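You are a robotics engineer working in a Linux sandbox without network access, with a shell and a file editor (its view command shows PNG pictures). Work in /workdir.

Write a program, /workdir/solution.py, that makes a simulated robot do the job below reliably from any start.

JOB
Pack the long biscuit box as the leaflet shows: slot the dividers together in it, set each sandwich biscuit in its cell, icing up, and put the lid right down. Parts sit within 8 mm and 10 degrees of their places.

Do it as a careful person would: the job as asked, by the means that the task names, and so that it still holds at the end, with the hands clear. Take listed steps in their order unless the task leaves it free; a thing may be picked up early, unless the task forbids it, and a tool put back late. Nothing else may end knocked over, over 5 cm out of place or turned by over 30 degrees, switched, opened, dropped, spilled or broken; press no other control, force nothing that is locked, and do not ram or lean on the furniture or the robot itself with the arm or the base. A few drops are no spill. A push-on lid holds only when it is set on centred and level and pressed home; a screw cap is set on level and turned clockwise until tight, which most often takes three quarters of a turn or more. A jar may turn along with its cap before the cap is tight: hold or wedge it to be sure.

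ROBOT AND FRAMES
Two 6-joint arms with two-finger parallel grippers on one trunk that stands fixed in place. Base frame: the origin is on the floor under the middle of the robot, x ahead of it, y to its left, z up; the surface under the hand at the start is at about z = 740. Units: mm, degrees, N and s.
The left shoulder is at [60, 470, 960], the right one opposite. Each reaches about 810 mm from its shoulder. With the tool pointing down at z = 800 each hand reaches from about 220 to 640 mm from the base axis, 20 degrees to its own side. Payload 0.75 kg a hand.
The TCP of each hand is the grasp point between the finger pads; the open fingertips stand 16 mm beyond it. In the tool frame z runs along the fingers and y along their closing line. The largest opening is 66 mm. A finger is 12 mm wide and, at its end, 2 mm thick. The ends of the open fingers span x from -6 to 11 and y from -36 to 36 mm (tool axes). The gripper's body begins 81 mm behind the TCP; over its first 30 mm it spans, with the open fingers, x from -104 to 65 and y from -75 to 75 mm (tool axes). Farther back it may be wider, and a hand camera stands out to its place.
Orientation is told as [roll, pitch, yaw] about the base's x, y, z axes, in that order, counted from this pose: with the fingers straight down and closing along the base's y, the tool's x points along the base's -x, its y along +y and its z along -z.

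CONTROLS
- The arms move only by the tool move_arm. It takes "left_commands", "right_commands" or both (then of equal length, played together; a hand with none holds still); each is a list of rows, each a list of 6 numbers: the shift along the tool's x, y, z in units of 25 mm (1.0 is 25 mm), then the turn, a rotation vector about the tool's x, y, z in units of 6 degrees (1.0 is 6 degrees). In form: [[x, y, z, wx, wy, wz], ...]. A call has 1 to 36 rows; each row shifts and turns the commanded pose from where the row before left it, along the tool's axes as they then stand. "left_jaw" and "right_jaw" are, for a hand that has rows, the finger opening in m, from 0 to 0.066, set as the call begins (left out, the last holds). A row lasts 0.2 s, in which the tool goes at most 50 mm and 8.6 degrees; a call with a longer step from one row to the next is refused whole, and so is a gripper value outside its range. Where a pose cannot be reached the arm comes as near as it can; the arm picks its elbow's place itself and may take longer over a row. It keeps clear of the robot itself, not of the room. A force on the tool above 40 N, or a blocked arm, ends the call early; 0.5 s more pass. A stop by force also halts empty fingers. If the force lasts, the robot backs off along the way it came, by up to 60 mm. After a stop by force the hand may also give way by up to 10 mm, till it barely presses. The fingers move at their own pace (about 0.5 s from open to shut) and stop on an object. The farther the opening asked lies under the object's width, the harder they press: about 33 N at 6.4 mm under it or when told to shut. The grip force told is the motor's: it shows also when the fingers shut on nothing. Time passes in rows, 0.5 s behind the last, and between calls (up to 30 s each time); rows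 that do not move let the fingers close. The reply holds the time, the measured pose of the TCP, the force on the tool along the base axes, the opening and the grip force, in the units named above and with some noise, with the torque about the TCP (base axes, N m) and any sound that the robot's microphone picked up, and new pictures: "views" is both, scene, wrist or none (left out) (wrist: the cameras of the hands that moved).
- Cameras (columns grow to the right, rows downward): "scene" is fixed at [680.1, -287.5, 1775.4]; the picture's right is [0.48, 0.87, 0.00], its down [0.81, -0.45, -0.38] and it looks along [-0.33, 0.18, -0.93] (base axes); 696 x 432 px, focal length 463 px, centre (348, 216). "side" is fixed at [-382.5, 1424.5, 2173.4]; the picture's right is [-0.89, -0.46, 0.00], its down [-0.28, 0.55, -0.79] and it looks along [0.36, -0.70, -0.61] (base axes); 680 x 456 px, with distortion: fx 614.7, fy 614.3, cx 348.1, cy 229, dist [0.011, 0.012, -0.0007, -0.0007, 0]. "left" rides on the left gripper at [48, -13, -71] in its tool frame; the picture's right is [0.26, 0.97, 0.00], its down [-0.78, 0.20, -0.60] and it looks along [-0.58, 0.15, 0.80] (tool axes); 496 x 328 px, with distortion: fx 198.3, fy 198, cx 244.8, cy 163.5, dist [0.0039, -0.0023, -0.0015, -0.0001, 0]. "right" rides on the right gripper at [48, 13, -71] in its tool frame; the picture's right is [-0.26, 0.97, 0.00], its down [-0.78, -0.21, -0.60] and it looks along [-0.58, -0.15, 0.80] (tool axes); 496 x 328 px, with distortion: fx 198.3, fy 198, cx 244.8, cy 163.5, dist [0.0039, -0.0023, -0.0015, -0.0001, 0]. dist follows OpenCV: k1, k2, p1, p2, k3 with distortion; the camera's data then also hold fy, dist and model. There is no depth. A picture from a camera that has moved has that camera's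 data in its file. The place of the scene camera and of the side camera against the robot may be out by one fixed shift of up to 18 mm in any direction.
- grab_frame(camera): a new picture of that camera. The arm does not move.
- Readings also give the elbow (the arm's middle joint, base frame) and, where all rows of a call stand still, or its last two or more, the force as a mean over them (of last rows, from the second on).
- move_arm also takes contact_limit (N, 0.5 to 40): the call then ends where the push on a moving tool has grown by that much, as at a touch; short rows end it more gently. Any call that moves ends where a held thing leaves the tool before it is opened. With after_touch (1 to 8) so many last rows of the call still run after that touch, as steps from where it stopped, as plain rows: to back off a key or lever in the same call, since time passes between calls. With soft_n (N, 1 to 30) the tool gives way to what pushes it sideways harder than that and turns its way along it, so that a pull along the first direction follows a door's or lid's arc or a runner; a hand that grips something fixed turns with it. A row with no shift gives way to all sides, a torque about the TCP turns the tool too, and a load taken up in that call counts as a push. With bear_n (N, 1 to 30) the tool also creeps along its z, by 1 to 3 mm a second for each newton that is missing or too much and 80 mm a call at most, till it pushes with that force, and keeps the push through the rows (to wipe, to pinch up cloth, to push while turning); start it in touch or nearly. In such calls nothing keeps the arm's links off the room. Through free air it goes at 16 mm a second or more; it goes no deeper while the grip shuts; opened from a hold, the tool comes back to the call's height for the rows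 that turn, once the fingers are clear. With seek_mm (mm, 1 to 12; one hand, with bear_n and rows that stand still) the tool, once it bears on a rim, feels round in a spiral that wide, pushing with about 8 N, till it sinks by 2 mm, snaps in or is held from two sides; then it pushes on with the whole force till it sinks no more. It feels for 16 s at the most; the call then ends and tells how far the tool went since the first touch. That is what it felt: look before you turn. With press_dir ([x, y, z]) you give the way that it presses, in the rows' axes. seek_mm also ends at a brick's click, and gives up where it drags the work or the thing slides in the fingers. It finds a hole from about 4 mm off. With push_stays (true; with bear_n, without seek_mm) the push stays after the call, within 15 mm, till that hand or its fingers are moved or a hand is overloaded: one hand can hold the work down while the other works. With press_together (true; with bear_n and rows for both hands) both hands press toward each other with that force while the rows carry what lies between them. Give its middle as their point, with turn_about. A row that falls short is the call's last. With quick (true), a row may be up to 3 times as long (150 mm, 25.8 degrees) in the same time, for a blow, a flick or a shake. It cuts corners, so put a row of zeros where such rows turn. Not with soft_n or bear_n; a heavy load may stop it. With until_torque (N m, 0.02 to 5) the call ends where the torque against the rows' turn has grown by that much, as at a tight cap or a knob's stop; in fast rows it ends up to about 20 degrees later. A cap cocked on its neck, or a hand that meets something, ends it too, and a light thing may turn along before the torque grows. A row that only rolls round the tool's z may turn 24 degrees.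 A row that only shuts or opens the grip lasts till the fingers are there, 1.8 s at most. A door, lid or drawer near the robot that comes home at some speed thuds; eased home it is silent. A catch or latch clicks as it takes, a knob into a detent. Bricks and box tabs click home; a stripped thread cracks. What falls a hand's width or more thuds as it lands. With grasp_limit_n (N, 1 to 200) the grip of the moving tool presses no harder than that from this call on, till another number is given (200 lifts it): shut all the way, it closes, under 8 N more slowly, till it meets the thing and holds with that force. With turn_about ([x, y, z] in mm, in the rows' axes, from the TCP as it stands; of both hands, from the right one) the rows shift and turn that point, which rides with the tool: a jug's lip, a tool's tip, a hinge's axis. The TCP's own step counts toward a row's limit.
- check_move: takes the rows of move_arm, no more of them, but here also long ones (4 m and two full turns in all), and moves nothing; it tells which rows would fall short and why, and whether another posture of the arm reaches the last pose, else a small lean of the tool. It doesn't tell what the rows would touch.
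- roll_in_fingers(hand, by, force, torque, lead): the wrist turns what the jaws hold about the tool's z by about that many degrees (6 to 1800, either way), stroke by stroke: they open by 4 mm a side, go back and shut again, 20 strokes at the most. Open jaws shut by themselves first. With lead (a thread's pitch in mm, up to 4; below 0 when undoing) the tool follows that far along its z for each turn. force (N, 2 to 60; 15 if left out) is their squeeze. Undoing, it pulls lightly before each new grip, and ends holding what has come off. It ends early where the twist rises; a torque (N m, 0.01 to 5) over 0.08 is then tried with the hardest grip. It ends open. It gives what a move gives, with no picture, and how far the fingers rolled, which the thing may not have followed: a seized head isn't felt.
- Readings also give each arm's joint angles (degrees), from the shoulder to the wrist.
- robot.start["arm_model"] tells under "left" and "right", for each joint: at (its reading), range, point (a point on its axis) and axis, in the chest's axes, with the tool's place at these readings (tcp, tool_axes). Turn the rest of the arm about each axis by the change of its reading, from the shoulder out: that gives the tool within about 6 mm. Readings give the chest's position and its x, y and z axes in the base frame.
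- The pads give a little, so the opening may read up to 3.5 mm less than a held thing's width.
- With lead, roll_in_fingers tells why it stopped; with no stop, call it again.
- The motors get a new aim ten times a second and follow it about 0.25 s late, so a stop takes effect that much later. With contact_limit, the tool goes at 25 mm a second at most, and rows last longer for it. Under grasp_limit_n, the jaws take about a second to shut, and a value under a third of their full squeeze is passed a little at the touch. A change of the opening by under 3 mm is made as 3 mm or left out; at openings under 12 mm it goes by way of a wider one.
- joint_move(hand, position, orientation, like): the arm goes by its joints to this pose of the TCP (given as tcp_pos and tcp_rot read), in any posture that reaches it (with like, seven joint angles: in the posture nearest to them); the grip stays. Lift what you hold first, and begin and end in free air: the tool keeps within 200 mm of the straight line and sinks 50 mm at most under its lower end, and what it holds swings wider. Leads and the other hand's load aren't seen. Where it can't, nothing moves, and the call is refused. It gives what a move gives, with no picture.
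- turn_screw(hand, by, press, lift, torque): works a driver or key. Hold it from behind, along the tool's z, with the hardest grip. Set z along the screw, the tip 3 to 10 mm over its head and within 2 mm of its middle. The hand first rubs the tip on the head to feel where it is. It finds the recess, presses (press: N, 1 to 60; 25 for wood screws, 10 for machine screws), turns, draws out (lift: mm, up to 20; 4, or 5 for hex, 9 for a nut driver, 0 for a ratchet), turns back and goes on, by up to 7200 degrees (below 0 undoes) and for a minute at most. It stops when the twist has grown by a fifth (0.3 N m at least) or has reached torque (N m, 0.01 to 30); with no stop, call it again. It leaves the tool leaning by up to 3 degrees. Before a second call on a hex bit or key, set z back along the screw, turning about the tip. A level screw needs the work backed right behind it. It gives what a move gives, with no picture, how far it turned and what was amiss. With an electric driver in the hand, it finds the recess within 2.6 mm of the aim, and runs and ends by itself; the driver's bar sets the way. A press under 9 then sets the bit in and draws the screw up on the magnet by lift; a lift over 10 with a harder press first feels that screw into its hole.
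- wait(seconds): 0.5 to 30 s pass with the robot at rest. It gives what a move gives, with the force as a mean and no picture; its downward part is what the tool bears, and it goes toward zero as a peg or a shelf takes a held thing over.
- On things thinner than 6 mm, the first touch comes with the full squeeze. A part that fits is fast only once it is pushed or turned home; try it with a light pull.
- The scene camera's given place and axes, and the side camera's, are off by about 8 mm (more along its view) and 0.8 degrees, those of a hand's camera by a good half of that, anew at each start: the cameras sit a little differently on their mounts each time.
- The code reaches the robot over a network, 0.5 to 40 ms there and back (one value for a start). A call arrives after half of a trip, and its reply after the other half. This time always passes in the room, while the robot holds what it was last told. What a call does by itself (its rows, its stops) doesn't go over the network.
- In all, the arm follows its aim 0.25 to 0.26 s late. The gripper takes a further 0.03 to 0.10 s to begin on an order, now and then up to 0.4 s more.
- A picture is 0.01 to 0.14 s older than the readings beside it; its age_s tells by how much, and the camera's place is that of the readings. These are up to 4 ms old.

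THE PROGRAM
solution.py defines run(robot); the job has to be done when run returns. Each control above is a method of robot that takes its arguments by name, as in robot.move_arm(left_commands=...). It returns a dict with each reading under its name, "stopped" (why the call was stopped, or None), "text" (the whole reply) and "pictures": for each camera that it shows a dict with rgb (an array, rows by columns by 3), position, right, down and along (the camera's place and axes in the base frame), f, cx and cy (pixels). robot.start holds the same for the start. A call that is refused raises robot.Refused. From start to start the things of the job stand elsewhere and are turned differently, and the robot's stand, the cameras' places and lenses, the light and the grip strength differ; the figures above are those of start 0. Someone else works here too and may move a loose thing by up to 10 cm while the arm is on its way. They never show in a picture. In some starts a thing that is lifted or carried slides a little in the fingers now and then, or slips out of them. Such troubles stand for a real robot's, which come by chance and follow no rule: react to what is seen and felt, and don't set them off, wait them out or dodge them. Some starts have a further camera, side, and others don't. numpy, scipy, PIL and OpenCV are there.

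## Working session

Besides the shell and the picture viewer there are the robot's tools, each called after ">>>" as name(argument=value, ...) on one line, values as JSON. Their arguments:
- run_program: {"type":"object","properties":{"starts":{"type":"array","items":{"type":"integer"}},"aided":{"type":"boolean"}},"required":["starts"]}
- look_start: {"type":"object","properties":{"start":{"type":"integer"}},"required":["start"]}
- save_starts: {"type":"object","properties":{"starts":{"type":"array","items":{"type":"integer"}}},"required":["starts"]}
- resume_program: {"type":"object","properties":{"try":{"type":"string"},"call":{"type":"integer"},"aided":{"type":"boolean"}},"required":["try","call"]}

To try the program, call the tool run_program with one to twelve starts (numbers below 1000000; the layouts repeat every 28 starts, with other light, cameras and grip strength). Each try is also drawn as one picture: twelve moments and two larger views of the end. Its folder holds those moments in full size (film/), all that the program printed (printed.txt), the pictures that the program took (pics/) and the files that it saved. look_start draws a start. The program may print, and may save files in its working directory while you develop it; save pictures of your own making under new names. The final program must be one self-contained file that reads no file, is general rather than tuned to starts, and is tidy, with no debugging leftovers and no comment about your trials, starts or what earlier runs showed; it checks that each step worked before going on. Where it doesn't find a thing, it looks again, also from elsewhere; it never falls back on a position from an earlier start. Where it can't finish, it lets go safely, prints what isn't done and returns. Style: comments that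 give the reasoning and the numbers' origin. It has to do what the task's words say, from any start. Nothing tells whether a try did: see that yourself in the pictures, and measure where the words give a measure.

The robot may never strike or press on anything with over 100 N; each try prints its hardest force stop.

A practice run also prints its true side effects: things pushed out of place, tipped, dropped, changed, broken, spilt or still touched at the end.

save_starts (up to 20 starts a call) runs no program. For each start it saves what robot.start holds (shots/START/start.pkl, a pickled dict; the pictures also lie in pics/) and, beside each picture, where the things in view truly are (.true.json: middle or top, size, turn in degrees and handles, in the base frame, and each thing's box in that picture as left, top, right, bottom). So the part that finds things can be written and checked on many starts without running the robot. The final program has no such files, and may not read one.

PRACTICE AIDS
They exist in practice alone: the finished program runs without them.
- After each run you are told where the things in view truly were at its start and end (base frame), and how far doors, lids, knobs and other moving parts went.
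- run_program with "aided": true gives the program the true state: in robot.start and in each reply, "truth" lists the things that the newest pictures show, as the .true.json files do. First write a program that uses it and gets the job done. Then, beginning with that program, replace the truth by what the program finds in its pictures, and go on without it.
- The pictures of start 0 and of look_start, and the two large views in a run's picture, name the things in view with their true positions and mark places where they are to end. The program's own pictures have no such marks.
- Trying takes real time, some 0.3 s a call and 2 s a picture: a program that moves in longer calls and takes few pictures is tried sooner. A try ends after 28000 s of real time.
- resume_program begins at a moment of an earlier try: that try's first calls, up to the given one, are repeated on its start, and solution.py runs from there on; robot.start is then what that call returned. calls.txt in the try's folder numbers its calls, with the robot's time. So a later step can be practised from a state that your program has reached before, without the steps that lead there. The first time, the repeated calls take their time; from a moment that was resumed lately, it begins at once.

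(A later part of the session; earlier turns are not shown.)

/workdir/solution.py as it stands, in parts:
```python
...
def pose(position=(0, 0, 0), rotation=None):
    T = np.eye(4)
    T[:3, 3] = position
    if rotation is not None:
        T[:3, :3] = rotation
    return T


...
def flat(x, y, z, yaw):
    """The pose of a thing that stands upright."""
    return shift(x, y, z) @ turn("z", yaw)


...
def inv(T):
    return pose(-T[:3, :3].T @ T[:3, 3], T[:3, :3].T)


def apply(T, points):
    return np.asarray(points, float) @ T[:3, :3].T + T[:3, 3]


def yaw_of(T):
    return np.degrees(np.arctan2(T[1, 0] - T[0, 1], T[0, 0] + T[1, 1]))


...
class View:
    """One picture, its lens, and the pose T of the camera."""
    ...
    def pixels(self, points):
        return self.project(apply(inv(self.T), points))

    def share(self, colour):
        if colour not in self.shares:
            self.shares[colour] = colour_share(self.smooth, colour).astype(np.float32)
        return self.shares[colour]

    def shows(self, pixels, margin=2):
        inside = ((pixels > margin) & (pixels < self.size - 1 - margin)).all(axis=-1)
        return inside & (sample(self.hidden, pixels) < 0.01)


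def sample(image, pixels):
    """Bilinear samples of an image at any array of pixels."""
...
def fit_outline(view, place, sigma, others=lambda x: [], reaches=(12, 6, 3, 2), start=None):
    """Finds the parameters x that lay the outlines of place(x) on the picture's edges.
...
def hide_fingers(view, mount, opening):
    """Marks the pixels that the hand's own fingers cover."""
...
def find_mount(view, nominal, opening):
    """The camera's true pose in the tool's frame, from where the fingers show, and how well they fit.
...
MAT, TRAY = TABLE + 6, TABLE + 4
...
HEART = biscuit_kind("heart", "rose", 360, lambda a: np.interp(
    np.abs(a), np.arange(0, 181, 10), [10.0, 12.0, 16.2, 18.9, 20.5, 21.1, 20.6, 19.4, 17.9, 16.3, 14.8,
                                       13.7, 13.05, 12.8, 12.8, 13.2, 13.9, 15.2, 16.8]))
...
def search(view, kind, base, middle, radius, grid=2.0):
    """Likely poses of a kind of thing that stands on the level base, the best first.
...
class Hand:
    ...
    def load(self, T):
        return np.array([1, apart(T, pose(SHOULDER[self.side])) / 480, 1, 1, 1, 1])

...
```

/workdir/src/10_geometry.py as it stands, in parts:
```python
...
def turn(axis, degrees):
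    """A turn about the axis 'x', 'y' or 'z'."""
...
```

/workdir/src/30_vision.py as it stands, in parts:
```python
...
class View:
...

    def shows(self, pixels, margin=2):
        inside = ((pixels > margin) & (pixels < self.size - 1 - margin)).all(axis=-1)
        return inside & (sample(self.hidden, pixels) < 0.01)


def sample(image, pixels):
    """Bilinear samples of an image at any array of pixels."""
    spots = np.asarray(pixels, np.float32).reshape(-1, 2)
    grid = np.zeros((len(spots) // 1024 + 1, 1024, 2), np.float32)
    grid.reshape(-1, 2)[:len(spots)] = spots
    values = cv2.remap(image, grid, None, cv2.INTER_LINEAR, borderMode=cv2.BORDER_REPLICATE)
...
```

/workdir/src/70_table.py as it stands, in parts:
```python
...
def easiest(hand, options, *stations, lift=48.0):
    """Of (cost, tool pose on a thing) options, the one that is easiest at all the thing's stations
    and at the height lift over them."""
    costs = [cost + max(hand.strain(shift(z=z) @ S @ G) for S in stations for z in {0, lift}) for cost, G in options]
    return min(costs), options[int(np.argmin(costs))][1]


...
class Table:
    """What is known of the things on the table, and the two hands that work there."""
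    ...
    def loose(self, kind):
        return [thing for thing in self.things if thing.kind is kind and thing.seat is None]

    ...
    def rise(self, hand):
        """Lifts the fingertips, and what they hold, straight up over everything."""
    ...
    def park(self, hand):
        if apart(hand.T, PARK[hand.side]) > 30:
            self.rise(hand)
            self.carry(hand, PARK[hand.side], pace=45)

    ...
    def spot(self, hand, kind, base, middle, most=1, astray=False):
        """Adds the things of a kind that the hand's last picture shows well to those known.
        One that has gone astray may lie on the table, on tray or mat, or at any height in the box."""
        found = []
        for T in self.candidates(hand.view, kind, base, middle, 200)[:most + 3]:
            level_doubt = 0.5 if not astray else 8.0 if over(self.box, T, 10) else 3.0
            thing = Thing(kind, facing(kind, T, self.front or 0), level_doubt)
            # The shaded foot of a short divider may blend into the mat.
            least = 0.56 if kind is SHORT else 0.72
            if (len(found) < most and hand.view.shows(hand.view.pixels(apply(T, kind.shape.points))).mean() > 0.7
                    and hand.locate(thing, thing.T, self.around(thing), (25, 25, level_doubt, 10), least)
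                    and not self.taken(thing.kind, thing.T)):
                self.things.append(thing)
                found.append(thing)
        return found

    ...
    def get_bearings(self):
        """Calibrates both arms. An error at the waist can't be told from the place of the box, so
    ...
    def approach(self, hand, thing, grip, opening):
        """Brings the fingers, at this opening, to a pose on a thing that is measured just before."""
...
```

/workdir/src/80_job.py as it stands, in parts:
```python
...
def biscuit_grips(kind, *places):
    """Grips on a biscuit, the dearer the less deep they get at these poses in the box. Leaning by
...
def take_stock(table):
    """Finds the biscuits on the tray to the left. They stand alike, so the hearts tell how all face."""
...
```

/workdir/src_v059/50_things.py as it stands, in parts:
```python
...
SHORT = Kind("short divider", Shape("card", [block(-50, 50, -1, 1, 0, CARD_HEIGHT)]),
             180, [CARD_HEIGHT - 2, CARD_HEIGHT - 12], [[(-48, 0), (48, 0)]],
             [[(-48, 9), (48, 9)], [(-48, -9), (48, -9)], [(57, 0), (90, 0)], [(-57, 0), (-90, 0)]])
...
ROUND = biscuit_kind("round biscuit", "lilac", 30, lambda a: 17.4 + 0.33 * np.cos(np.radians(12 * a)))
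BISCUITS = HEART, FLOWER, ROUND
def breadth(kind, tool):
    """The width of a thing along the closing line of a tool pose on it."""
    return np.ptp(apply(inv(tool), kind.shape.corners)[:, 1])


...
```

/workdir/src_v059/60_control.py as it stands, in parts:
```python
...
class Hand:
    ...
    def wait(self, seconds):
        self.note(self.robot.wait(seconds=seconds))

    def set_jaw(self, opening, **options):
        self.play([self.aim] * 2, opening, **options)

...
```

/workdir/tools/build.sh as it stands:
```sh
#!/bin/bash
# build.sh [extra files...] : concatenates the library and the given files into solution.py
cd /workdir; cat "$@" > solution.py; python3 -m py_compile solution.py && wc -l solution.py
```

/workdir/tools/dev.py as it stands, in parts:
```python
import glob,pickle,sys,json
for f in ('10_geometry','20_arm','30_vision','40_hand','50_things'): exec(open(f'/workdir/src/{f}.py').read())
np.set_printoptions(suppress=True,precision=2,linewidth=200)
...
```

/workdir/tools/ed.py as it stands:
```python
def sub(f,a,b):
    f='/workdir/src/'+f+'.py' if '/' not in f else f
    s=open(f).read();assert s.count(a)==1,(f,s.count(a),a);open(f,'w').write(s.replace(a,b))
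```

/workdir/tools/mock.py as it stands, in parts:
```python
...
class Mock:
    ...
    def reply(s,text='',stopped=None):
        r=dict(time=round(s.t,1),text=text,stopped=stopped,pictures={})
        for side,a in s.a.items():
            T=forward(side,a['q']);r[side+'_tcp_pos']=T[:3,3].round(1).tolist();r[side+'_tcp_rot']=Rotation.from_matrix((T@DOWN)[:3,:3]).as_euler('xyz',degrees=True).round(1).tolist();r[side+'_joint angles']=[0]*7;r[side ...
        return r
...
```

View /workdir/v/a.png

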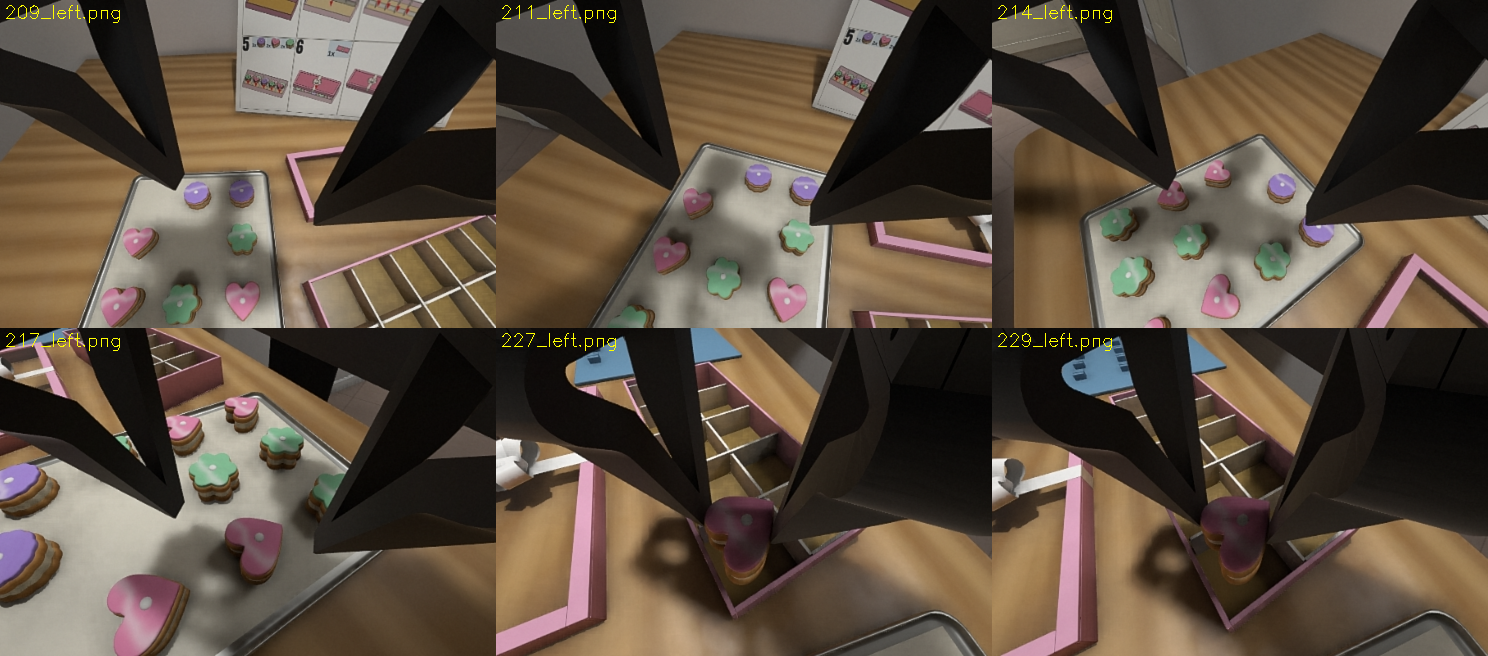

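```bash
cd /workdir; cat > tools/t54.py <<'EOF'
exec(open('solution.py').read())
import json,glob,sys,pickle,re
from PIL import Image
np.set_printoptions(suppress=True,precision=2,linewidth=200)
def stats(view,kind,T):
    rim=kind.shape.points;out=[]
    for ks in ((0.4,0.75),(1.35,),(1.7,)):
        px=view.pixels(apply(T,np.vstack([rim*(k,k,1)+(0,0,1) for k in ks])));ok=view.shows(px)
        out.append(sample(view.share(kind.shape.colour),px)[ok].mean() if ok.any() else np.nan)
    return np.array(out)
if __name__=='__main__':
  for n in ('209','211','214','467','501'):
    p=json.load(open(f'runs/063_start210/pics/{n}_left.json'));p['rgb']=np.array(Image.open(f'runs/063_start210/pics/{n}_left.png').convert('RGB'))
    if n=='209': print(p.keys())
    v=View(p);nom=pose((48,-13,-71),Rotation.from_matrix(np.array([[.26,.97,0],[-.78,.2,-.6],[-.58,.15,.8]]).T).as_matrix())
    m,s=find_mount(v,nom,66);hide_fingers(v,m,66)
    for sc,T in search(v,HEART,TRAY,(450,190),200)[:7]:
        f=fit_outline(v,lambda x:[(HEART.shape,inv(v.T)@T@flat(*x))],(25,25,3,10),reaches=(14,9,5,3,2));U=T@flat(*f.x)
        print(n,f'{sc:.2f}',U[:3,3],round(yaw_of(U)),f'share {f.share:.2f} m {f.matched}',stats(v,HEART,U))
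EOF
python3 tools/t54.py
```

```text
dict_keys(['position', 'right', 'down', 'along', 'f', 'cx', 'cy', 'fy', 'dist', 'model', 'age_s', 'rgb'])
209 0.99 [382.14 336.21 742.13] -4 share 0.76 m 54 [0.96 0.   0.  ]
209 0.99 [447.57 330.8  742.45] -6 share 0.78 m 56 [0.96 0.   0.  ]
209 0.99 [368.98 204.82 745.87] -6 share 0.85 m 61 [0.99 0.03 0.  ]
209 0.68 [459.41  99.1  743.97] -40 share 0.73 m 27 [0.94 0.18 0.13]
209 0.65 [559.6   27.93 743.95] 139 share 0.65 m 30 [0.82 0.21 0.13]
209 0.60 [553.25 103.83 743.84] -129 share 0.56 m 40 [0.86 0.2  0.14]
209 0.49 [364.3  133.72 743.95] -105 share 0.28 m 20 [0.39 0.04 0.02]
211 1.00 [379.28 334.63 745.72] -3 share 0.90 m 65 [0.99 0.   0.  ]
211 0.99 [444.37 330.51 745.4 ] -4 share 0.86 m 62 [0.99 0.01 0.  ]
211 0.98 [369.37 203.45 746.67] -3 share 0.85 m 61 [0.96 0.   0.  ]
211 0.76 [459.47 101.06 744.17] -44 share 0.69 m 43 [0.94 0.13 0.1 ]
211 0.66 [365.22 118.16 744.03] 11 share 0.52 m 15 [0.49 0.16 0.03]
211 0.60 [466.85  -5.15 743.87] -39 share 0.34 m 22 [0.75 0.18 0.15]
211 0.46 [456.37  31.7  743.98] 141 share 0.28 m 20 [0.69 0.25 0.19]
214 1.00 [378.23 332.53 743.59] -2 share 0.71 m 40 [0.99 0.02 0.  ]
214 0.99 [367.35 202.57 746.99] -3 share 0.90 m 65 [0.98 0.   0.  ]
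214 0.97 [445.36 329.89 742.56] -4 share 0.92 m 66 [0.97 0.02 0.  ]
214 0.66 [477.6   97.42 744.03] -40 share 0.38 m 14 [0.87 0.17 0.13]
214 0.61 [552.37 101.41 744.08] -132 share 0.39 m 28 [0.85 0.2  0.14]
214 0.57 [569.74  50.37 744.04] 32 share 0.38 m 15 [0.52 0.32 0.21]
214 0.39 [296.13 205.37 744.04] -10 share 0.00 m 0 [ nan 0.04 0.  ]
467 0.78 [331.18  47.33 744.21] 142 share 0.55 m 28 [0.92 0.39 0.16]
467 0.68 [603.29   2.3  744.27] -34 share 0.70 m 21 [0.71 0.46 0.26]
467 0.62 [479.12 122.06 746.43] -45 share 0.44 m 32 [0.93 0.23 0.16]
467 0.61 [581.64 101.37 742.03] 38 share 0.18 m 13 [0.88 0.38 0.21]
467 0.55 [368.34 112.29 743.82] 112 share 0.29 m 11 [0.95 0.56 0.56]
467 0.50 [425.12 -11.99 744.11] 133 share 0.37 m 14 [0.89 0.36 0.27]
467 0.50 [472.35   2.23 743.89] 3 share 0.18 m 13 [0.32 0.13 0.06]
501 0.81 [328.64  46.62 743.9 ] 142 share 0.62 m 25 [0.97 0.51 0.18]
501 0.66 [570.74 110.49 743.84] 13 share 0.21 m 15 [0.88 0.31 0.25]
501 0.60 [487.96 123.17 743.43] 116 share 0.18 m 13 [0.92 0.29 0.24]
501 0.59 [585.76  -1.17 743.8 ] 12 share 0.33 m 24 [0.67 0.15 0.08]
501 0.49 [472.03   1.32 744.03] 2 share 0.21 m 15 [0.31 0.13 0.06]
501 0.45 [423.2  -10.04 744.08] 11 share 0.46 m 13 [0.9  0.33 0.21]
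501 0.42 [367.97 110.86 743.91] 117 share 0.20 m 8 [0.96 0.62 0.56]
```

```bash
cd /workdir; cat tools/x_grip.py; cat tools/gr2.py | head -40; ls runs | grep -v mock | cut -d_ -f1 | uniq -c | tail -22 | tr '\n' ' '; diff <(cat src_v046/60_control.py) <(cat src_nip/60_control.py) | head -70
```

```text
def run(robot):
    out=open('grips.txt','w');rng=np.random.default_rng(1)
    table=Table(robot);table.get_bearings();take_stock(table);hand=table.left
    things=sorted([t for k in BISCUITS for t in table.loose(k)],key=lambda t:(t.kind.name,t.T[0,3]))
    for i,b in enumerate(things):
        try:
            H=[(2,-3.8,44),(2,3.8,-44),(2,-3.8,224),(2,3.8,136)] if b.kind is HEART else HOLDS[b.kind]
            c,(x,y,yaw,lean)=min((max(hand.strain(shift(z=z)@b.T@pinch(x,y,16,yaw,l)) for z in (0,48))+l**2/400,(x,y,yaw,l)) for (x,y,yaw) in H for l in range(0,50,7))
            G=pinch(x,y,BISCUIT_HEIGHT-4,yaw,lean);w=breadth(b.kind,G)-1.2*(b.kind is ROUND);s=[]
            for k,g in enumerate(rng.permutation([0.7,1.4,2.1,2.8,3.5,4.2,5,6,7,8,17,17])):
                if k%3==0:
                    table.carry(hand,shift(z=28)@b.T@G,pace=8,jaw=OPEN) if s else table.travel(hand,shift(z=32)@b.T@G)
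                    hand.look()
                    if not table.see(hand,b): break
                    T=b.T@G
                    table.carry(hand,T,pace=4,touching=True,jaw=w+17);hand.settle(T,1.5,tries=2)
                if g<17: hand.set_jaw(w+g,grasp_limit_n=200)
                g0=hand.opening-w
                hand.set_jaw(0,grasp_limit_n=1.6);o0=hand.opening;st=bool(hand.reply['stopped']);t0=hand.reply['time'];hand.wait(2.0);q=[hand.squeeze]
                for _ in range(3): hand.wait(.5);q.append(hand.squeeze)
                s.append([o0,st,hand.opening,round(float(np.mean(q)),2),round(float(g0),1)])
                hand.set_jaw(w+17)
            print(repr((b.kind.name[0],b.T[:2,3].round().tolist(),round(float(w),1),lean,s)).replace('np.float64',''),file=out,flush=True);table.rise(hand)
        except Trouble as t: print(t)
import sys,glob,numpy as np
for f in sorted(glob.glob(f'/workdir/runs/{sys.argv[1]}*/grips.txt')):
    B=[eval(l) for l in open(f)];B=[b for b in B if len(b[4])>3 and min(a[2] for a in b[4])>20]
    # k from within-biscuit differences
    D=np.array([(a[2]-c[2],a[3]-c[3]) for b in B for a,c in zip(b[4][1:],b[4])]);k=-(D[:,1]@D[:,1])/(D[:,0]@D[:,1])
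    print(f,'k',round(k,2))
    R=np.array([(a[4],a[3],(c[2]+c[3]/k)-(a[2]+a[3]/k),a[1]) for b in B for a,c in zip(b[4][1:],b[4])])
    E=[0,1,1.75,2.45,3.15,3.85,4.6,5.5,6.5,7.5,9,20]
    for lo,hi in zip([-2]+E[1:],E[1:]):
        r=R[(R[:,0]>=lo)&(R[:,0]<hi)]
        if len(r): print(f' gap {lo}-{hi} n{len(r)} dent {r[:,2].mean():.2f} max {r[:,2].max():.1f} stop {r[:,3].mean():.1f} sq',np.sort(r[:,1]).round(1))
     12 042       1 043       6 044       1 045       6 046       1 047       1 048       1 049       1 050       1 051       1 052       1 053       2 054       4 055       4 056       3 057       3 058      12 059       1 060       1 061       8 062      12 063 19a20,21
> # Well under the 7 N that dent baked goods, as the fingers pass their limit at the touch.
> GENTLE = 2.5
90c92,98
<         self.aim = aim
---
>         self.aim, self.adrift = aim, False
> 
>     def regain(self, always=False):
>         """anchor() where the arm is, if a call has been stopped since the last time."""
>         if always or self.adrift:
>             with contextlib.suppress(self.robot.Refused):
>                 self.anchor(self.idle())
106c114
<                 self.aim = self.idle()
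---
>                 self.aim, self.adrift = self.idle(), True
173a182,204
>     def squeezes(self, count):
>         """The present reading of the grip's force and later ones, each with some 0.35 N of noise."""
>         for i in range(count):
>             if i:
>                 self.wait(0.5)
>             yield self.squeeze
> 
>     def nip(self, width, wide):
>         """Takes a soft thing of about this width with 1 to 2 N; tells whether that worked.
> 
>         Told to shut, the fingers hunt for their limit in jerks, which may dent. So they are sent to
>         just under the width in one least step, 3 mm, and farther each time that they hardly press.
>         """
>         for opening in width - np.array([1.5, 2.2, 2.9, 3.6, 4.3]):
>             self.set_jaw(opening + 3.2, grasp_limit_n=200)
>             self.set_jaw(opening, grasp_limit_n=GENTLE)
>             self.wait(1.5)
>             # Fingers that have overshot by half a step go back by a whole one.
>             if np.mean(list(self.squeezes(4))) > 0.7 and self.opening > opening - 1.3:
>                 return True
>             self.set_jaw(wide, grasp_limit_n=200)
>         return False
> 
175c206,208
<         """Fingers that have lost their thing go on shutting."""
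---
>         """Fingers that have lost their thing go on shutting, once they are told to."""
>         if self.held.kind in BISCUITS and not any(squeeze > 0.35 for squeeze in self.squeezes(6)):
>             self.shut(GENTLE)
```

```bash
cd /workdir; grep -n wait runs/063_start211/calls.txt | cut -d: -f2 | tr '\n' ';'; echo; ls runs/063_start211/pics/*.png | sed 's/.*\///; s/.png//; s/_left/L/; s/_right/R/' | tr '\n' ' '; for r in runs/059_start1* runs/062*; do echo $r $(grep '^shut.*2.5,' $r/log.txt | awk '{printf "%s%s/%s ",substr($2,1,1),$3,$4}'); done | cut -c6-
```

```text
33 57.6 s wait;56 102.1 s wait;78 140.7 s wait;106 190.5 s wait;142 254.5 s wait;176 318.2 s wait;194 346.2 s wait;221 397.9 s wait;239 433.2 s wait;260 469.6 s wait;279 501.3 s wait;305 551.7 s wait;329 593.4 s wait;351 631.7 s wait;371 671.9 s wait;392 709.0 s wait;408 739.8 s wait;433 781.9 s wait;448 819.8 s wait;472 861.5 s wait;
000L 000R 000_scene 000_side 005R 007R 010R 012R 017L 019L 022L 024L 026L 029L 033R 037R 046R 050R 052R 060R 063R 066R 076R 081R 090R 094R 103R 107R 122R 125R 136R 141R 152R 154R 156R 159R 161R 163R 165R 169R 176R 181R 190R 193L 195L 198L 200L 204R 214R 218R 223R 226R 234R 237R 243R 245R 248L 252L 264L 272R 283R 286R 292R 295R 306R 310R 315R 318R 326R 332R 338R 340R 344L 354L 357L 362L 364L 367L 379L 382L 385L 390L 394L 402L 411R 423R 428R 433R 437L 445L 454R 462R 464R 468R 474R 476R 480L 488L 497R 504R 507R 512R 514R 516R 519R 522R 529R 531R 536R 541R 059_start128 r30.9/2.5 l27.9/3.9 l29.9/4.1 r30.3/4.5 l28.2/3.5 r32.3/3.1 l28.9/4.5 r32.0/1.1 l30.9/2.4 l29.9/3.6 l29.9/4.3 r30.6/3.8 l29.2/4.4 r29.2/4.0 l28.2/4.2 r29.2/2.5
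059_start129
059_start130
059_start131 r30.8/3.2 l30.0/3.5 l30.2/4.2 l32.9/2.9 r34.0/1.9 r31.0/2.5 l29.6/3.8 l27.9/4.4 l30.4/3.6 l29.3/4.4 r30.0/3.2 l29.8/4.1 r28.9/5.1
059_start132 r31.6/3.2 l31.9/2.2 l33.6/2.1 r32.5/2.2 l31.1/3.7 r31.4/2.5 l31.9/2.5 l32.2/2.2 l33.6/1.8 l30.8/3.2 r32.2/2.5 l32.5/1.8 r31.9/2.5
059_start133 l30.8/3.2 l31.4/2.8 l32.8/2.8 l31.2/3.2 r32.9/3.3 l30.2/4.6 r30.5/3.9 l31.4/2.1 l31.3/2.8 l31.2/3.5 l30.8/3.3 r31.3/2.4 l32.2/1.7 r30.6/4.2
059_start134 l29.1/4.7 l29.8/4.6 l30.4/4.1 l29.4/4.6 l29.4/4.4 r31.0/2.8 l31.0/3.2 l31.7/2.7 l28.8/4.9 l29.1/5.3 l29.8/4.2 r29.8/3.6
059_start135 r29.8/4.0 r31.0/3.0 l31.8/4.4 r31.6/3.1 r30.0/4.5 l30.0/3.9 r29.2/4.5 l29.4/5.1 l30.1/4.5 r32.5/5.1 l31.6/4.1 r30.4/4.8 l30.8/3.3 r29.8/4.4 l29.1/4.9 r31.9/1.9
059_start136 l30.5/4.1 l33.0/1.9 l32.2/2.5 l31.4/3.9 l30.5/4.6 r33.1/4.0 l29.8/4.5 r30.7/4.1 l31.0/3.5 l30.2/4.6 l31.2/4.4 l30.6/3.7 r30.4/3.7 l30.4/4.3 r30.4/4.2
059_start137 l32.7/2.2 l31.2/2.8 l32.1/3.5 r32.1/2.0 l33.0/1.4 r33.0/1.5 l33.0/1.9 l33.0/1.7 l33.3/2.2 l31.8/2.7 r32.4/1.4 l30.6/3.9 r30.6/3.8
059_start138 r29.9/4.3 l30.3/3.8 l32.0/3.1 l30.3/4.0 r33.7/3.0 l29.9/3.7 r30.9/2.8 l29.6/4.1 l29.2/4.6 l31.6/4.3 l30.6/4.0 r32.0/1.9 l32.3/1.9 r28.9/4.4
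059_start139 l28.8/4.6 l29.9/3.7 l29.9/4.2 r30.6/2.7 l30.2/3.1 r31.0/2.8 l28.4/4.6 l30.2/3.3 l29.9/5.0 l31.0/2.5 r29.9/3.2 l29.5/3.9 r29.9/3.4
062_start129 l29.7/3.7 l29.9/3.4 l33.0/1.6 l31.7/1.4 l29.9/3.7 r29.0/4.0 l29.9/3.9 l30.4/2.9 l32.8/2.5 l30.4/2.8 l30.4/2.6 r30.1/4.1
062_start130 l30.7/3.7 l32.5/1.9 l31.6/4.3 l30.7/4.3 l30.7/4.3 r32.9/1.8 l32.5/2.2 l30.4/4.3 l32.5/3.7 l32.9/1.6 l30.1/4.5 r30.1/5.0
062_start144 l28.8/4.2 l29.7/4.1 l30.0/4.5 l28.8/4.6 r33.0/2.6 l29.7/3.8 r30.9/3.5 l29.4/4.8 l29.4/4.2 l31.5/4.2 l30.0/4.1 r29.1/4.1 l29.1/4.7 r29.4/3.7
062_start154 l33.0/1.7 l30.9/4.3 l31.7/3.9 l30.4/4.1 l33.0/1.5 l33.0/2.0 l30.7/3.6 l31.7/4.5 l32.2/2.4 l30.7/4.2 r30.7/4.1
062_start157 l33.2/1.5 l32.4/2.0 l33.8/2.1 l33.2/1.6 l32.7/1.9 r31.9/2.2 l32.1/2.6 l32.7/1.9 l34.3/2.0 l32.1/2.8 l31.6/2.9 r32.7/2.6
062_start158 l32.2/3.0 l30.4/4.1 l30.7/4.8 l30.2/4.9 l33.0/1.7 r30.2/4.2 l31.2/3.5 l31.2/3.9 l31.2/4.4 l33.0/1.3 l30.7/3.8 r30.4/4.0
062_start185 l30.3/4.5 l29.6/4.2 l31.3/4.3 l29.6/4.8 l29.2/5.1 r29.2/4.6 l30.3/3.5 l29.6/3.7 l30.3/4.9 l29.9/4.0 l30.3/4.4 r28.9/5.4
062_start186 l28.4/4.2 l30.3/3.2 l32.0/2.8 l29.4/3.7 l29.2/4.1 r29.2/3.6 l29.1/3.9 l29.8/4.0 l31.6/3.3 l29.2/4.8 l29.8/4.2 r29.6/4.2
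```

```bash
cd /workdir; ls -d runs/04[3-9]* runs/05[0-8]* | tr '\n' ' '; echo; ls runs/*/grips.txt | tr '\n' ' '; echo; python3 tools/gr2.py 056 | cut -c1-200 | head -30; head -c 1500 runs/056*92/grips.txt
```

```text
runs/043_start127 runs/044_start119 runs/044_start121 runs/044_start123 runs/044_start124 runs/044_start126 runs/044_start127 runs/045_start118 runs/046_start117 runs/046_start118 runs/046_start121 runs/046_start122 runs/046_start124 runs/046_start126 runs/047_start90 runs/048_start90 runs/049_start90 runs/050_start92 runs/051_start92 runs/052_start92 runs/053_start92 runs/054_start118 runs/054_start92 runs/055_start118 runs/055_start121 runs/055_start126 runs/055_start92 runs/056_start118 runs/056_start121 runs/056_start126 runs/056_start92 runs/057_start118 runs/057_start123 runs/057_start92 runs/058_start118 runs/058_start123 runs/058_start92 
runs/034_start115/grips.txt runs/034_start92/grips.txt runs/034_start94/grips.txt runs/035_start115/grips.txt runs/035_start92/grips.txt runs/036_start92/grips.txt runs/039_start92/grips.txt runs/040_start92/grips.txt runs/041_start90/grips.txt runs/041_start92/grips.txt runs/045_start118/grips.txt runs/052_start92/grips.txt runs/053_start92/grips.txt runs/054_start118/grips.txt runs/054_start92/grips.txt runs/056_start118/grips.txt runs/056_start121/grips.txt runs/056_start126/grips.txt runs/056_start92/grips.txt runs/057_start118/grips.txt runs/057_start123/grips.txt runs/057_start92/grips.txt runs/058_start118/grips.txt runs/058_start123/grips.txt runs/058_start92/grips.txt 
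/workdir/runs/056_start118/grips.txt k 0.98
('f', [314.0, 289.0], 34.5, 0, [[28.9, False, 27.9, 4.4], [30.8, False, 31.0, 1.6], [29.3, False, 28.3, 3.4], [30.2, False, 30.4, 1.7], [28.5, False, 28.3, 3.6], [28.5, False, 27.0, 4.2], [26.6, False, 26.6, 4.6], [27.7, False, 27.0, 4.2], [27.2, False, 27.4, 3.5], [27.2, False, 26.8, 4.5], [26.4, False, 26.4, 4.6], [28.1, False, 28.3, 2.2], [27.0, False, 27.0, 3.8], [27.4, False, 26.2, 4.4]])
('f', [395.0, 238.0], 34.5, 0, [[29.4, False, 28.9, 4.3], [29.3, False, 29.3, 3.5], [29.4, False, 28.9, 4.2], [28.7, False, 29.1, 3.9], [29.3, False, 28.7, 4.3], [29.3, False, 27.6, 4.5], [30.8, False, 30.8, 1.4], [27.6, False, 27.6, 4.7], [28.7, False, 27.6, 4.8], [28.9, False, 27.7, 4.5], [28.3, False, 27.7, 4.4], [28.9, False, 28.1, 3.8], [27.9, False, 27.9, 3.9], [28.7, False, 27.6, 4.6]])
('s', [346.0, 169.0], 38.0, 0, [[34.6, False, 34.6, 2.0], [33.8, False, 33.6, 2.3], [33.8, False, 33.6, 2.3], [33.8, False, 33.8, 2.5], [34.0, False, 33.8, 2.3], [32.7, False, 32.7, 3.4], [34.6, False, 34.6, 2.1], [31.7, False, 31.2, 3.9], [33.2, False, 33.2, 2.5], [33.2, False, 33.1, 2.2], [33.4, False, 33.2, 1.8], [33.2, False, 33.1, 2.1], [34.6, False, 34.0, 1.8], [33.1, False, 33.1, 2.2]])
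('d', [387.0, 300.0], 34.5, 0, [[29.3, False, 29.6, 3.9], [29.6, False, 28.5, 4.5], [28.9, False, 29.3, 3.4], [29.4, False, 29.1, 4.1], [32.1, False, 32.1, 1.4], [29.6, False, 28.9, 4.2], [30.4, False, 28.9, 4.2], [29.8, False, 29.8, 2.9], [31.7, False, 31.4, 1.9], [29.8, False, 28.9, 4.2], [29.6, False, 28.Traceback (most recent call last):
  File "/workdir/tools/gr2.py", line 7, in <module>
    R=np.array([(a[4],a[3],(c[2]+c[3]/k)-(a[2]+a[3]/k),a[1]) for b in B for a,c in zip(b[4][1:],b[4])])
                 ~^^^
IndexError: list index out of range
```

```bash
cd /workdir; for r in 034_start92 035_start92 036_start92 039_start92 040_start92 041_start92 045_start118 052_start92 053_start92 054_start92 057_start92; do echo "== $r"; awk '/^def run/{b=""} {b=b"\n"$0} END{print b}' runs/$r/solution.py | grep 'set_jaw\|for .* in \|shut\|nip' | grep -v 'sorted\|min((' | sed 's/^ *//' | cut -c1-190; done
```

```text
== 034_start92
for i,b in enumerate(things):
for rep in range(5):
t0=hand.reply['time'];hand.set_jaw(0.0,grasp_limit_n=lim);a=f"{hand.opening}/{hand.squeeze}{'!' if hand.reply['stopped'] else ''}";dt=hand.reply['time']-t0
hand.set_jaw(0.0,grasp_limit_n=lim);c=f"{hand.opening}/{hand.squeeze}{'!' if hand.reply['stopped'] else ''}"
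s.append(f"{a}>{c}");hand.set_jaw(w+17)
== 035_start92
for i,b in enumerate(things):
for rep in range(6):
t0=hand.reply['time'];hand.set_jaw(0.0,grasp_limit_n=lim);a=[(hand.opening,hand.squeeze,hand.reply['time']-t0,bool(hand.reply['stopped']))]
for _ in range(4): hand.wait(.5);a.append((hand.opening,hand.squeeze,hand.reply['time']-t0,False))
s.append(a);hand.set_jaw(w+17)
== 036_start92
for i,b in enumerate(things):
for rep in range(5):
for _ in range(3): hand.wait(.5);a.append((hand.opening,hand.squeeze,hand.reply['time']-t0,False))
s.append(a);hand.set_jaw(w+17)
== 039_start92
for i,b in enumerate(things):
for rep in range(9):
hand.set_jaw(0.0,grasp_limit_n=1.0);a=[o,hand.opening,hand.squeeze]
s.append(a);hand.set_jaw(w+12+(rep*.9+i*.3)%3,grasp_limit_n=200)
== 040_start92
for i,b in enumerate(things):
for rep in range(8):
else: hand.set_jaw(w-1.8,grasp_limit_n=15 if V=='C' else 7)
s.append(a);hand.set_jaw(w+(15 if V in 'AB' else 6)+(rep*.9+i*.3)%3,grasp_limit_n=200)
== 041_start92
for i,b in enumerate(things):
for rep in range(10):
hand.set_jaw(w+6+(rep*.9+i*.3)%3 if rep<7 else w+17,grasp_limit_n=200)
hand.set_jaw(w-2.0-.8*(b.kind is ROUND),grasp_limit_n=lim)
hand.set_jaw(w+17,grasp_limit_n=200)
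== 045_start118
for i,b in enumerate(things):
for rep in range(3):
for k in range(5):
if k: hand.set_jaw(w+8)
hand.set_jaw(w-d);hand.wait(1);os.append(hand.opening)
t=min([t for t in tr if 'sandwich' in t['name']],key=lambda t:norm(np.array(t['centre'][:2])-b.T[:2,3]));a+=[t['centre'][2]-754,t['tilt']]
table.carry(hand,shift(z=1)@T,pace=3,touching=True);hand.set_jaw(w+17);table.rise(hand)
== 052_start92
for i,b in enumerate(things):
for rep in range(12):
hand.set_jaw(w+9,grasp_limit_n=200);hand.set_jaw(w-d+3.3)
hand.set_jaw(w-d,grasp_limit_n=lim)
for _ in range(3): hand.wait(.5);a+=[hand.opening,hand.squeeze]
hand.set_jaw(w+17,grasp_limit_n=200)
== 053_start92
for i,b in enumerate(things):
for rep in range(18):
hand.set_jaw(w+9,grasp_limit_n=200);hand.set_jaw(w+pre)
hand.set_jaw(0,grasp_limit_n=lim)
hand.set_jaw(w+17,grasp_limit_n=200)
== 054_start92
for i,b in enumerate(things):
for dz in (-8,-4,-2,0,2):
for dx in (0,-3,3):
hand.set_jaw(0,grasp_limit_n=3.2);hand.wait(2.5)
hand.set_jaw(w+17,grasp_limit_n=200)
== 057_start92
for i,b in enumerate(things):
for k in range(12):
hand.set_jaw(0,grasp_limit_n=lim);o0=hand.opening;st=bool(hand.reply['stopped']);hand.wait(2.0);q=[hand.squeeze]
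for _ in range(3): hand.wait(.5);q.append(hand.squeeze)
hand.set_jaw(w+17)
```

```bash
cd /workdir; awk '/^def run/{b=""} {b=b"\n"$0} END{print b}' runs/052_start92/solution.py | tail -22 | cut -c1-200; python3 - <<'EOF'
import numpy as np
for l in open('/workdir/runs/052_start92/grips.txt'):
    b=eval(l);print(b[:-1],' '.join(f"{a[-2]}/{np.mean(a[-5::2]):.1f}" for a in b[-1]))
print(b[-1][:2])
EOF
```

```text
def run(robot):
    out=open('grips.txt','w')
    table=Table(robot);table.get_bearings();take_stock(table);hand=table.left
    things=sorted([t for k in BISCUITS for t in table.loose(k)],key=lambda t:(t.kind.name,t.T[0,3]))
    for i,b in enumerate(things):
        try:
            c,grip=easiest(hand,biscuit_grips(b.kind),b.T)
            w=breadth(b.kind,grip);table.approach(hand,b,grip,w+17);s=[];lim=(2.5,5,7.5,12,200)[i%5]
            w-=1.2*(b.kind is ROUND)
            for rep in range(12):
                d=(1.0,1.6,2.2)[rep%3]
                hand.set_jaw(w+9,grasp_limit_n=200);hand.set_jaw(w-d+3.3)
                a=[d,hand.opening];t0=hand.reply['time']
                hand.set_jaw(w-d,grasp_limit_n=lim)
                a+=[round(hand.reply['time']-t0,1),bool(hand.reply['stopped']),hand.opening,hand.squeeze]
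                for _ in range(3): hand.wait(.5);a+=[hand.opening,hand.squeeze]
                s.append(a)
            hand.set_jaw(w+17,grasp_limit_n=200)
            print(repr((f'{lim}'+b.kind.name[0],b.T[:2,3].round().tolist(),round(float(w),1),s)),file=out,flush=True);table.rise(hand)
        except Trouble as t: pass
('2.5f', [315.0, 287.0], 34.5) 33.8/0.5 32.1/1.1 32.3/0.8 32.5/0.8 31.4/1.3 31.5/0.8 32.9/1.3 32.1/0.9 31.5/1.0 32.7/0.5 31.9/1.1 32.1/0.4
('5f', [331.0, 223.0], 34.5) 33.2/1.0 32.7/1.2 32.1/0.9 33.2/0.3 32.5/1.0 31.7/1.0 33.1/0.5 32.1/1.2 31.5/1.4 32.9/0.8 32.1/1.3 31.5/1.4
('7.5f', [394.0, 240.0], 34.5) 33.4/0.4 31.7/1.4 31.5/1.6 31.7/1.0 31.4/1.1 32.3/0.4 33.4/0.5 31.2/1.5 30.8/1.0 33.8/0.5 34.0/0.5 32.5/1.1
('12f', [474.0, 193.0], 34.5) 33.2/0.8 32.3/1.3 31.7/1.7 32.5/1.2 32.9/1.1 31.5/2.0 32.5/1.2 32.9/1.3 31.9/1.7 33.2/1.0 32.5/1.0 31.7/1.7
('200h', [348.0, 158.0], 34.5) 32.5/1.5 32.9/1.2 32.5/7.4 33.4/0.1 32.5/0.3 32.7/0.5 33.6/0.0 32.7/0.4 33.4/0.1 33.4/0.1 32.5/0.3 32.7/0.3
('2.5h', [381.0, 302.0], 34.5) 32.9/1.4 33.2/0.6 32.3/1.1 32.7/0.9 32.7/0.3 32.1/0.4 33.2/0.5 32.5/0.4 32.7/0.6 33.6/0.6 32.9/0.4 31.9/0.7
('5h', [413.0, 174.0], 34.5) 33.8/2.6 32.1/1.1 32.1/0.6 33.2/0.1 32.3/0.4 31.4/0.6 32.5/0.3 33.4/0.1 31.7/0.3 32.9/0.5 31.9/0.3 31.9/0.3
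('7.5h', [445.0, 319.0], 34.5) 32.7/1.6 32.1/1.6 32.5/4.6 33.4/0.1 33.4/0.1 33.4/0.1 33.4/0.0 33.4/0.1 33.4/0.1 33.4/0.0 33.4/0.1 33.4/0.0
('12r', [522.0, 273.0], 36.6) 34.6/1.0 35.0/1.1 33.8/1.5 35.3/0.7 34.8/0.7 32.9/1.4 35.7/0.1 35.0/0.6 34.2/0.8 35.3/0.9 36.1/0.0 34.4/0.8
('200r', [538.0, 208.0], 36.6) 35.0/1.0 33.6/1.9 34.6/4.4 35.7/0.5 34.8/0.4 32.7/1.1 35.5/0.1 34.8/0.8 32.7/1.3 35.5/0.0 34.8/0.5 32.7/0.9
[[1.0, 39.0, 1.5, True, 35.0, 1.0, 35.0, 1.2, 35.0, 0.9, 35.0, 0.9], [1.6, 38.0, 0.8, True, 33.6, 2.4, 33.6, 1.6, 33.6, 2.0, 33.6, 2.0]]
```

```bash
cd /workdir; for r in 057 058; do python3 - <<EOF
import numpy as np,glob
for f in sorted(glob.glob('/workdir/runs/${r}_*/grips.txt')):
  print(f[14:27])
  for l in list(open(f))[:7]:
    b=eval(l);print(' ',b[0],b[2],' '.join(f"{a[2]+a[3]:.1f}({a[3]:.1f})" for a in b[4]))
EOF
done | head -34
```

```text
057_start118/
  1.4f 34.5 33.2(3.7) 33.4(3.9) 32.4(3.8) 32.5(3.9) 32.4(3.4) 32.4(3.1) 32.5(2.7) 32.3(3.5) 32.2(3.9) 32.2(4.1) 31.9(3.3) 31.5(2.9)
  1.9f 34.5 33.5(4.2) 33.1(3.8) 33.3(4.0) 32.7(3.2) 33.0(3.2) 32.8(3.3) 33.2(4.6) 32.5(4.2) 32.5(4.2) 31.6(4.0) 31.7(4.1) 31.4(3.8)
  1.0f 34.5 33.1(3.3) 34.2(1.1) 33.0(2.8) 32.8(3.5) 33.5(0.9) 33.7(0.8) 32.5(3.7) 32.3(2.5) 33.9(0.8) 33.4(1.0) 33.7(1.1) 30.5(2.2)
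  1.4f 34.5 33.4(3.4) 33.5(2.8) 33.3(2.8) 33.1(3.8) 33.2(3.2) 32.6(3.6) 32.8(3.0) 31.9(3.3) 32.2(3.9) 32.2(3.6) 32.2(3.4) 32.0(3.2)
  1.9d 34.5 33.1(2.9) 33.4(3.9) 32.7(3.4) 32.3(4.2) 32.1(3.8) 32.3(4.5) 31.4(4.5) 30.8(4.2) 30.6(4.2) 30.7(3.3) 30.7(2.6) 30.3(2.5)
  1.0d 34.5 33.5(3.7) 33.3(2.6) 33.2(3.0) 33.4(3.9) 32.7(3.4) 34.0(1.1) 32.7(3.4) 32.7(3.7) 34.2(0.8) 32.7(2.7) 32.6(2.8) 34.0(0.9)
  1.4d 34.5 34.3(1.4) 32.7(3.7) 32.2(3.6) 32.4(3.1) 32.4(4.1) 33.9(5.8) 31.9(4.1) 31.7(3.4) 31.6(3.5) 31.3(3.7) 32.2(1.0) 31.3(3.7)
057_start123/
  1.9f 34.5 31.9(4.1) 31.9(3.8) 31.8(3.7) 32.2(2.2) 32.2(2.2) 31.7(3.6) 32.0(4.2) 31.8(2.9) 32.1(2.1) 32.1(4.3) 31.0(4.4) 30.8(3.8)
  1.0f 34.5 33.0(3.4) 33.9(1.0) 33.6(0.7) 34.1(0.8) 33.7(1.1) 32.6(3.4) 34.1(0.8) 33.8(1.2) 34.1(1.2) 33.0(2.7) 34.4(0.7) 33.8(0.9)
  1.4f 34.5 33.7(3.0) 33.5(4.3) 32.8(3.9) 32.9(4.0) 32.5(4.0) 32.4(3.9) 32.4(3.2) 32.2(3.7) 32.5(4.0) 32.6(3.7) 32.3(2.7) 32.5(4.0)
  1.9f 34.5 33.4(3.8) 33.9(1.3) 33.4(4.2) 33.3(4.1) 32.9(3.7) 33.8(1.6) 33.4(4.5) 32.8(3.6) 32.9(3.3) 32.9(4.0) 33.3(3.7) 33.1(3.9)
  1.0d 34.5 34.5(1.2) 33.8(1.6) 34.2(0.9) 34.5(1.2) 32.8(3.6) 33.8(0.9) 32.8(2.8) 33.5(1.7) 33.8(0.9) 33.7(1.1) 33.7(0.8) 32.7(2.7)
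  1.4d 34.5 34.4(1.1) 34.0(1.8) 32.8(3.9) 32.7(3.1) 32.4(3.9) 32.3(3.8) 32.5(3.6) 32.3(3.1) 32.0(3.5) 32.4(3.9) 32.3(3.4) 32.3(3.1)
  1.9d 34.5 33.3(4.4) 33.2(4.0) 33.2(4.0) 32.8(3.9) 32.9(2.6) 33.0(2.7) 33.4(4.2) 33.3(4.4) 32.3(4.2) 32.4(3.5) 32.6(4.5) 32.7(4.2)
057_start92/g
  1.0f 34.5 31.9(3.6) 32.6(1.4) 33.0(0.7) 32.5(0.4) 31.9(3.0) 31.6(3.3) 33.0(0.7) 31.9(3.4) 32.0(3.1) 31.9(3.0) 33.5(5.8) 31.6(3.1)
  1.4f 34.5 33.4(3.4) 33.3(2.5) 33.4(3.6) 33.0(3.2) 33.6(3.6) 33.7(2.7) 35.3(1.1) 33.2(3.8) 32.7(3.3) 33.2(3.8) 33.0(3.6) 34.1(1.2)
  1.9f 34.5 33.7(1.2) 33.3(3.3) 33.4(3.8) 33.2(4.3) 33.2(4.5) 32.6(3.3) 32.6(3.5) 33.0(4.3) 32.3(4.2) 32.3(4.4) 32.1(3.4) 32.0(3.9)
  1.0f 34.5 0.2(0.0) 0.1(0.1) 0.1(0.1) 7.6(7.6) 19.4(19.4) 0.1(0.1) 4.9(4.9) 0.1(0.1) 0.1(0.1) 6.0(6.0) 3.4(3.4) 3.7(3.7)
  1.4d 34.5 34.1(0.7) 33.0(3.6) 34.0(1.1) 32.1(3.8) 31.5(4.1) 31.3(3.7) 30.9(3.2) 31.2(4.0) 31.3(1.9) 31.2(1.6) 31.3(3.9) 31.4(3.8)
  1.9d 34.5 33.5(4.1) 33.5(3.9) 32.8(4.1) 32.6(3.5) 32.8(3.7) 33.2(4.1) 33.1(4.2) 33.0(4.1) 32.8(3.2) 32.9(1.2) 33.0(3.7) 32.8(3.5)
  1.0d 34.5 33.3(3.1) 33.5(3.5) 33.5(2.7) 32.4(3.5) 35.1(6.2) 33.6(0.5) 33.2(0.9) 33.6(0.9) 32.9(3.8) 33.6(1.1) 32.2(2.4) 32.3(3.2)
058_start118/
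  f 34.5 33.2(3.2) 33.5(2.5) 33.6(3.6) 33.3(3.8) 33.6(1.2) 33.0(1.4) 33.3(3.8) 32.2(3.9) 32.4(4.1) 32.4(2.6) 32.8(4.2) 32.2(2.7)
  f 34.5 33.4(3.4) 33.4(3.9) 33.2(3.2) 33.4(3.9) 33.3(3.8) 33.9(0.9) 33.1(3.8) 32.9(4.1) 32.5(3.2) 32.7(4.1) 32.4(3.5) 32.6(4.0)
  f 34.5 33.1(2.9) 33.6(3.8) 32.8(4.0) 32.1(3.8) 32.1(2.6) 32.2(3.9) 32.0(3.7) 32.1(4.0) 31.6(3.8) 31.9(4.0) 31.9(4.5) 31.3(3.9)
  f 34.5 33.5(3.0) 33.3(3.3) 33.5(3.7) 32.2(3.6) 32.4(3.1) 32.4(4.1) 32.3(4.0) 32.6(3.8) 31.9(3.1) 31.8(2.5) 32.2(2.9) 32.4(4.1)
  h 34.5 32.3(4.0) 32.1(2.1) 30.4(4.0) 29.8(3.9) 30.0(4.2) 29.7(4.0) 29.5(3.6) 29.6(3.8) 29.8(3.9) 29.8(4.0) 29.6(3.4) 29.9(4.2)
  h 34.5 34.5(1.1) 33.1(3.8) 33.2(3.4) 32.8(3.8) 33.5(1.1) 32.9(4.0) 33.2(0.8) 32.1(4.0) 32.1(2.8) 32.0(3.7) 31.4(3.8) 31.1(4.0)
  h 34.5 32.8(3.8) 34.0(1.4) 32.7(3.9) 32.6(3.9) 32.6(3.9) 32.9(1.9) 34.1(1.7) 32.9(3.9) 32.9(4.1) 32.7(2.7) 32.5(3.7) 32.9(4.1)
058_start123/
  f 34.5 33.3(3.0) 33.1(3.9) 33.3(4.1) 32.9(4.0) 32.7(3.5) 33.0(1.6) 32.9(1.1) 32.7(3.8) 32.9(3.6) 33.0(3.8) 33.8(1.2) 32.5(4.0)
```

```bash
cd /workdir; cat > /tmp/e.py <<'EOF'
exec(open('/workdir/tools/ed.py').read())
sub('70_table','''            least = 0.56 if kind is SHORT else 0.72
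            if (len(found) < most and hand.view.shows(hand.view.pixels(apply(T, kind.shape.points))).mean() > 0.7
''','''            least = 0.56 if kind is SHORT else 0.72
            # A corner of the pink box or lid looks like a heart, but a heart on the tray stands alone.
            if kind is HEART and not astray and hand.view.portion("rose", apply(T, kind.shape.points * (1.5, 1.5, 1))) > 0.08:
                continue
            if (len(found) < most and hand.view.shows(hand.view.pixels(apply(T, kind.shape.points))).mean() > 0.7
''')
sub('30_vision','''    def shows(self, pixels, margin=2):
        inside = ((pixels > margin) & (pixels < self.size - 1 - margin)).all(axis=-1)
        return inside & (sample(self.hidden, pixels) < 0.01)
''','''    def shows(self, pixels, margin=2):
        inside = ((pixels > margin) & (pixels < self.size - 1 - margin)).all(axis=-1)
        return inside & (sample(self.hidden, pixels) < 0.01)

    def portion(self, colour, points):
        """How much of a colour there is at those of these points that show."""
        pixels = self.pixels(points)
        shown = self.shows(pixels)
        return sample(self.share(colour), pixels) @ shown / max(shown.sum(), 1)
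''')
EOF
python3 /tmp/e.py
cat > tools/x_grip2.py <<'EOF'

def run(robot):
    out=open('grips.txt','w');seed=int(robot.start['left_tcp_pos'][0]*10)%4
    table=Table(robot);table.get_bearings();take_stock(table);hand=table.left
    things=[t for k in BISCUITS for t in table.loose(k)]
    P=np.array([t.T[:2,3] for t in things])@turn('z',table.front)[:2,:2];P=np.round((P-(P[:,0].max()-198,P[:,1].min()))/66).astype(int)
    IDX={(0,0):9,(0,1):5,(0,2):1,(1,0):0,(1,1):8,(1,2):3,(2,0):4,(2,2):6,(3,0):7,(3,1):2}
    SLOT={0:0,3:1,6:2,9:3,1:0,4:1,5:2,8:3,2:0,7:2};say={}
    for b,p in zip(things,P):
        try:
            i=IDX[tuple(p)];M='ABCD'[(SLOT[i]+seed)%4]
            c,grip=easiest(hand,biscuit_grips(b.kind),b.T)
            w=breadth(b.kind,grip);table.approach(hand,b,grip,w+17);s=[];w-=1.2*(b.kind is ROUND)
            for rep in range(10):
                if M in 'CD': hand.set_jaw(w+1.5,grasp_limit_n=200)
                hand.set_jaw(dict(A=0,B=w-4,C=w-3.5,D=w-5)[M],grasp_limit_n=2.5);a=[hand.opening,bool(hand.reply['stopped'])];q=[];o=[]
                hand.wait(1.5)
                for _ in range(3): hand.wait(.5);q.append(hand.squeeze);o.append(hand.opening)
                s.append(a+[o,q]);hand.set_jaw(w+17,grasp_limit_n=200)
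            say[i]=M
            print(repr((M,i,b.kind.name[0],round(float(w),1),s)),file=out,flush=True);table.rise(hand)
        except (Trouble,KeyError) as t: pass
    table.park(hand);print(' '.join(f'{i}{say[i]}' for i in sorted(say)))
EOF
tools/build.sh src/*.py tools/x_grip2.py
```

```text
1621 solution.py
```

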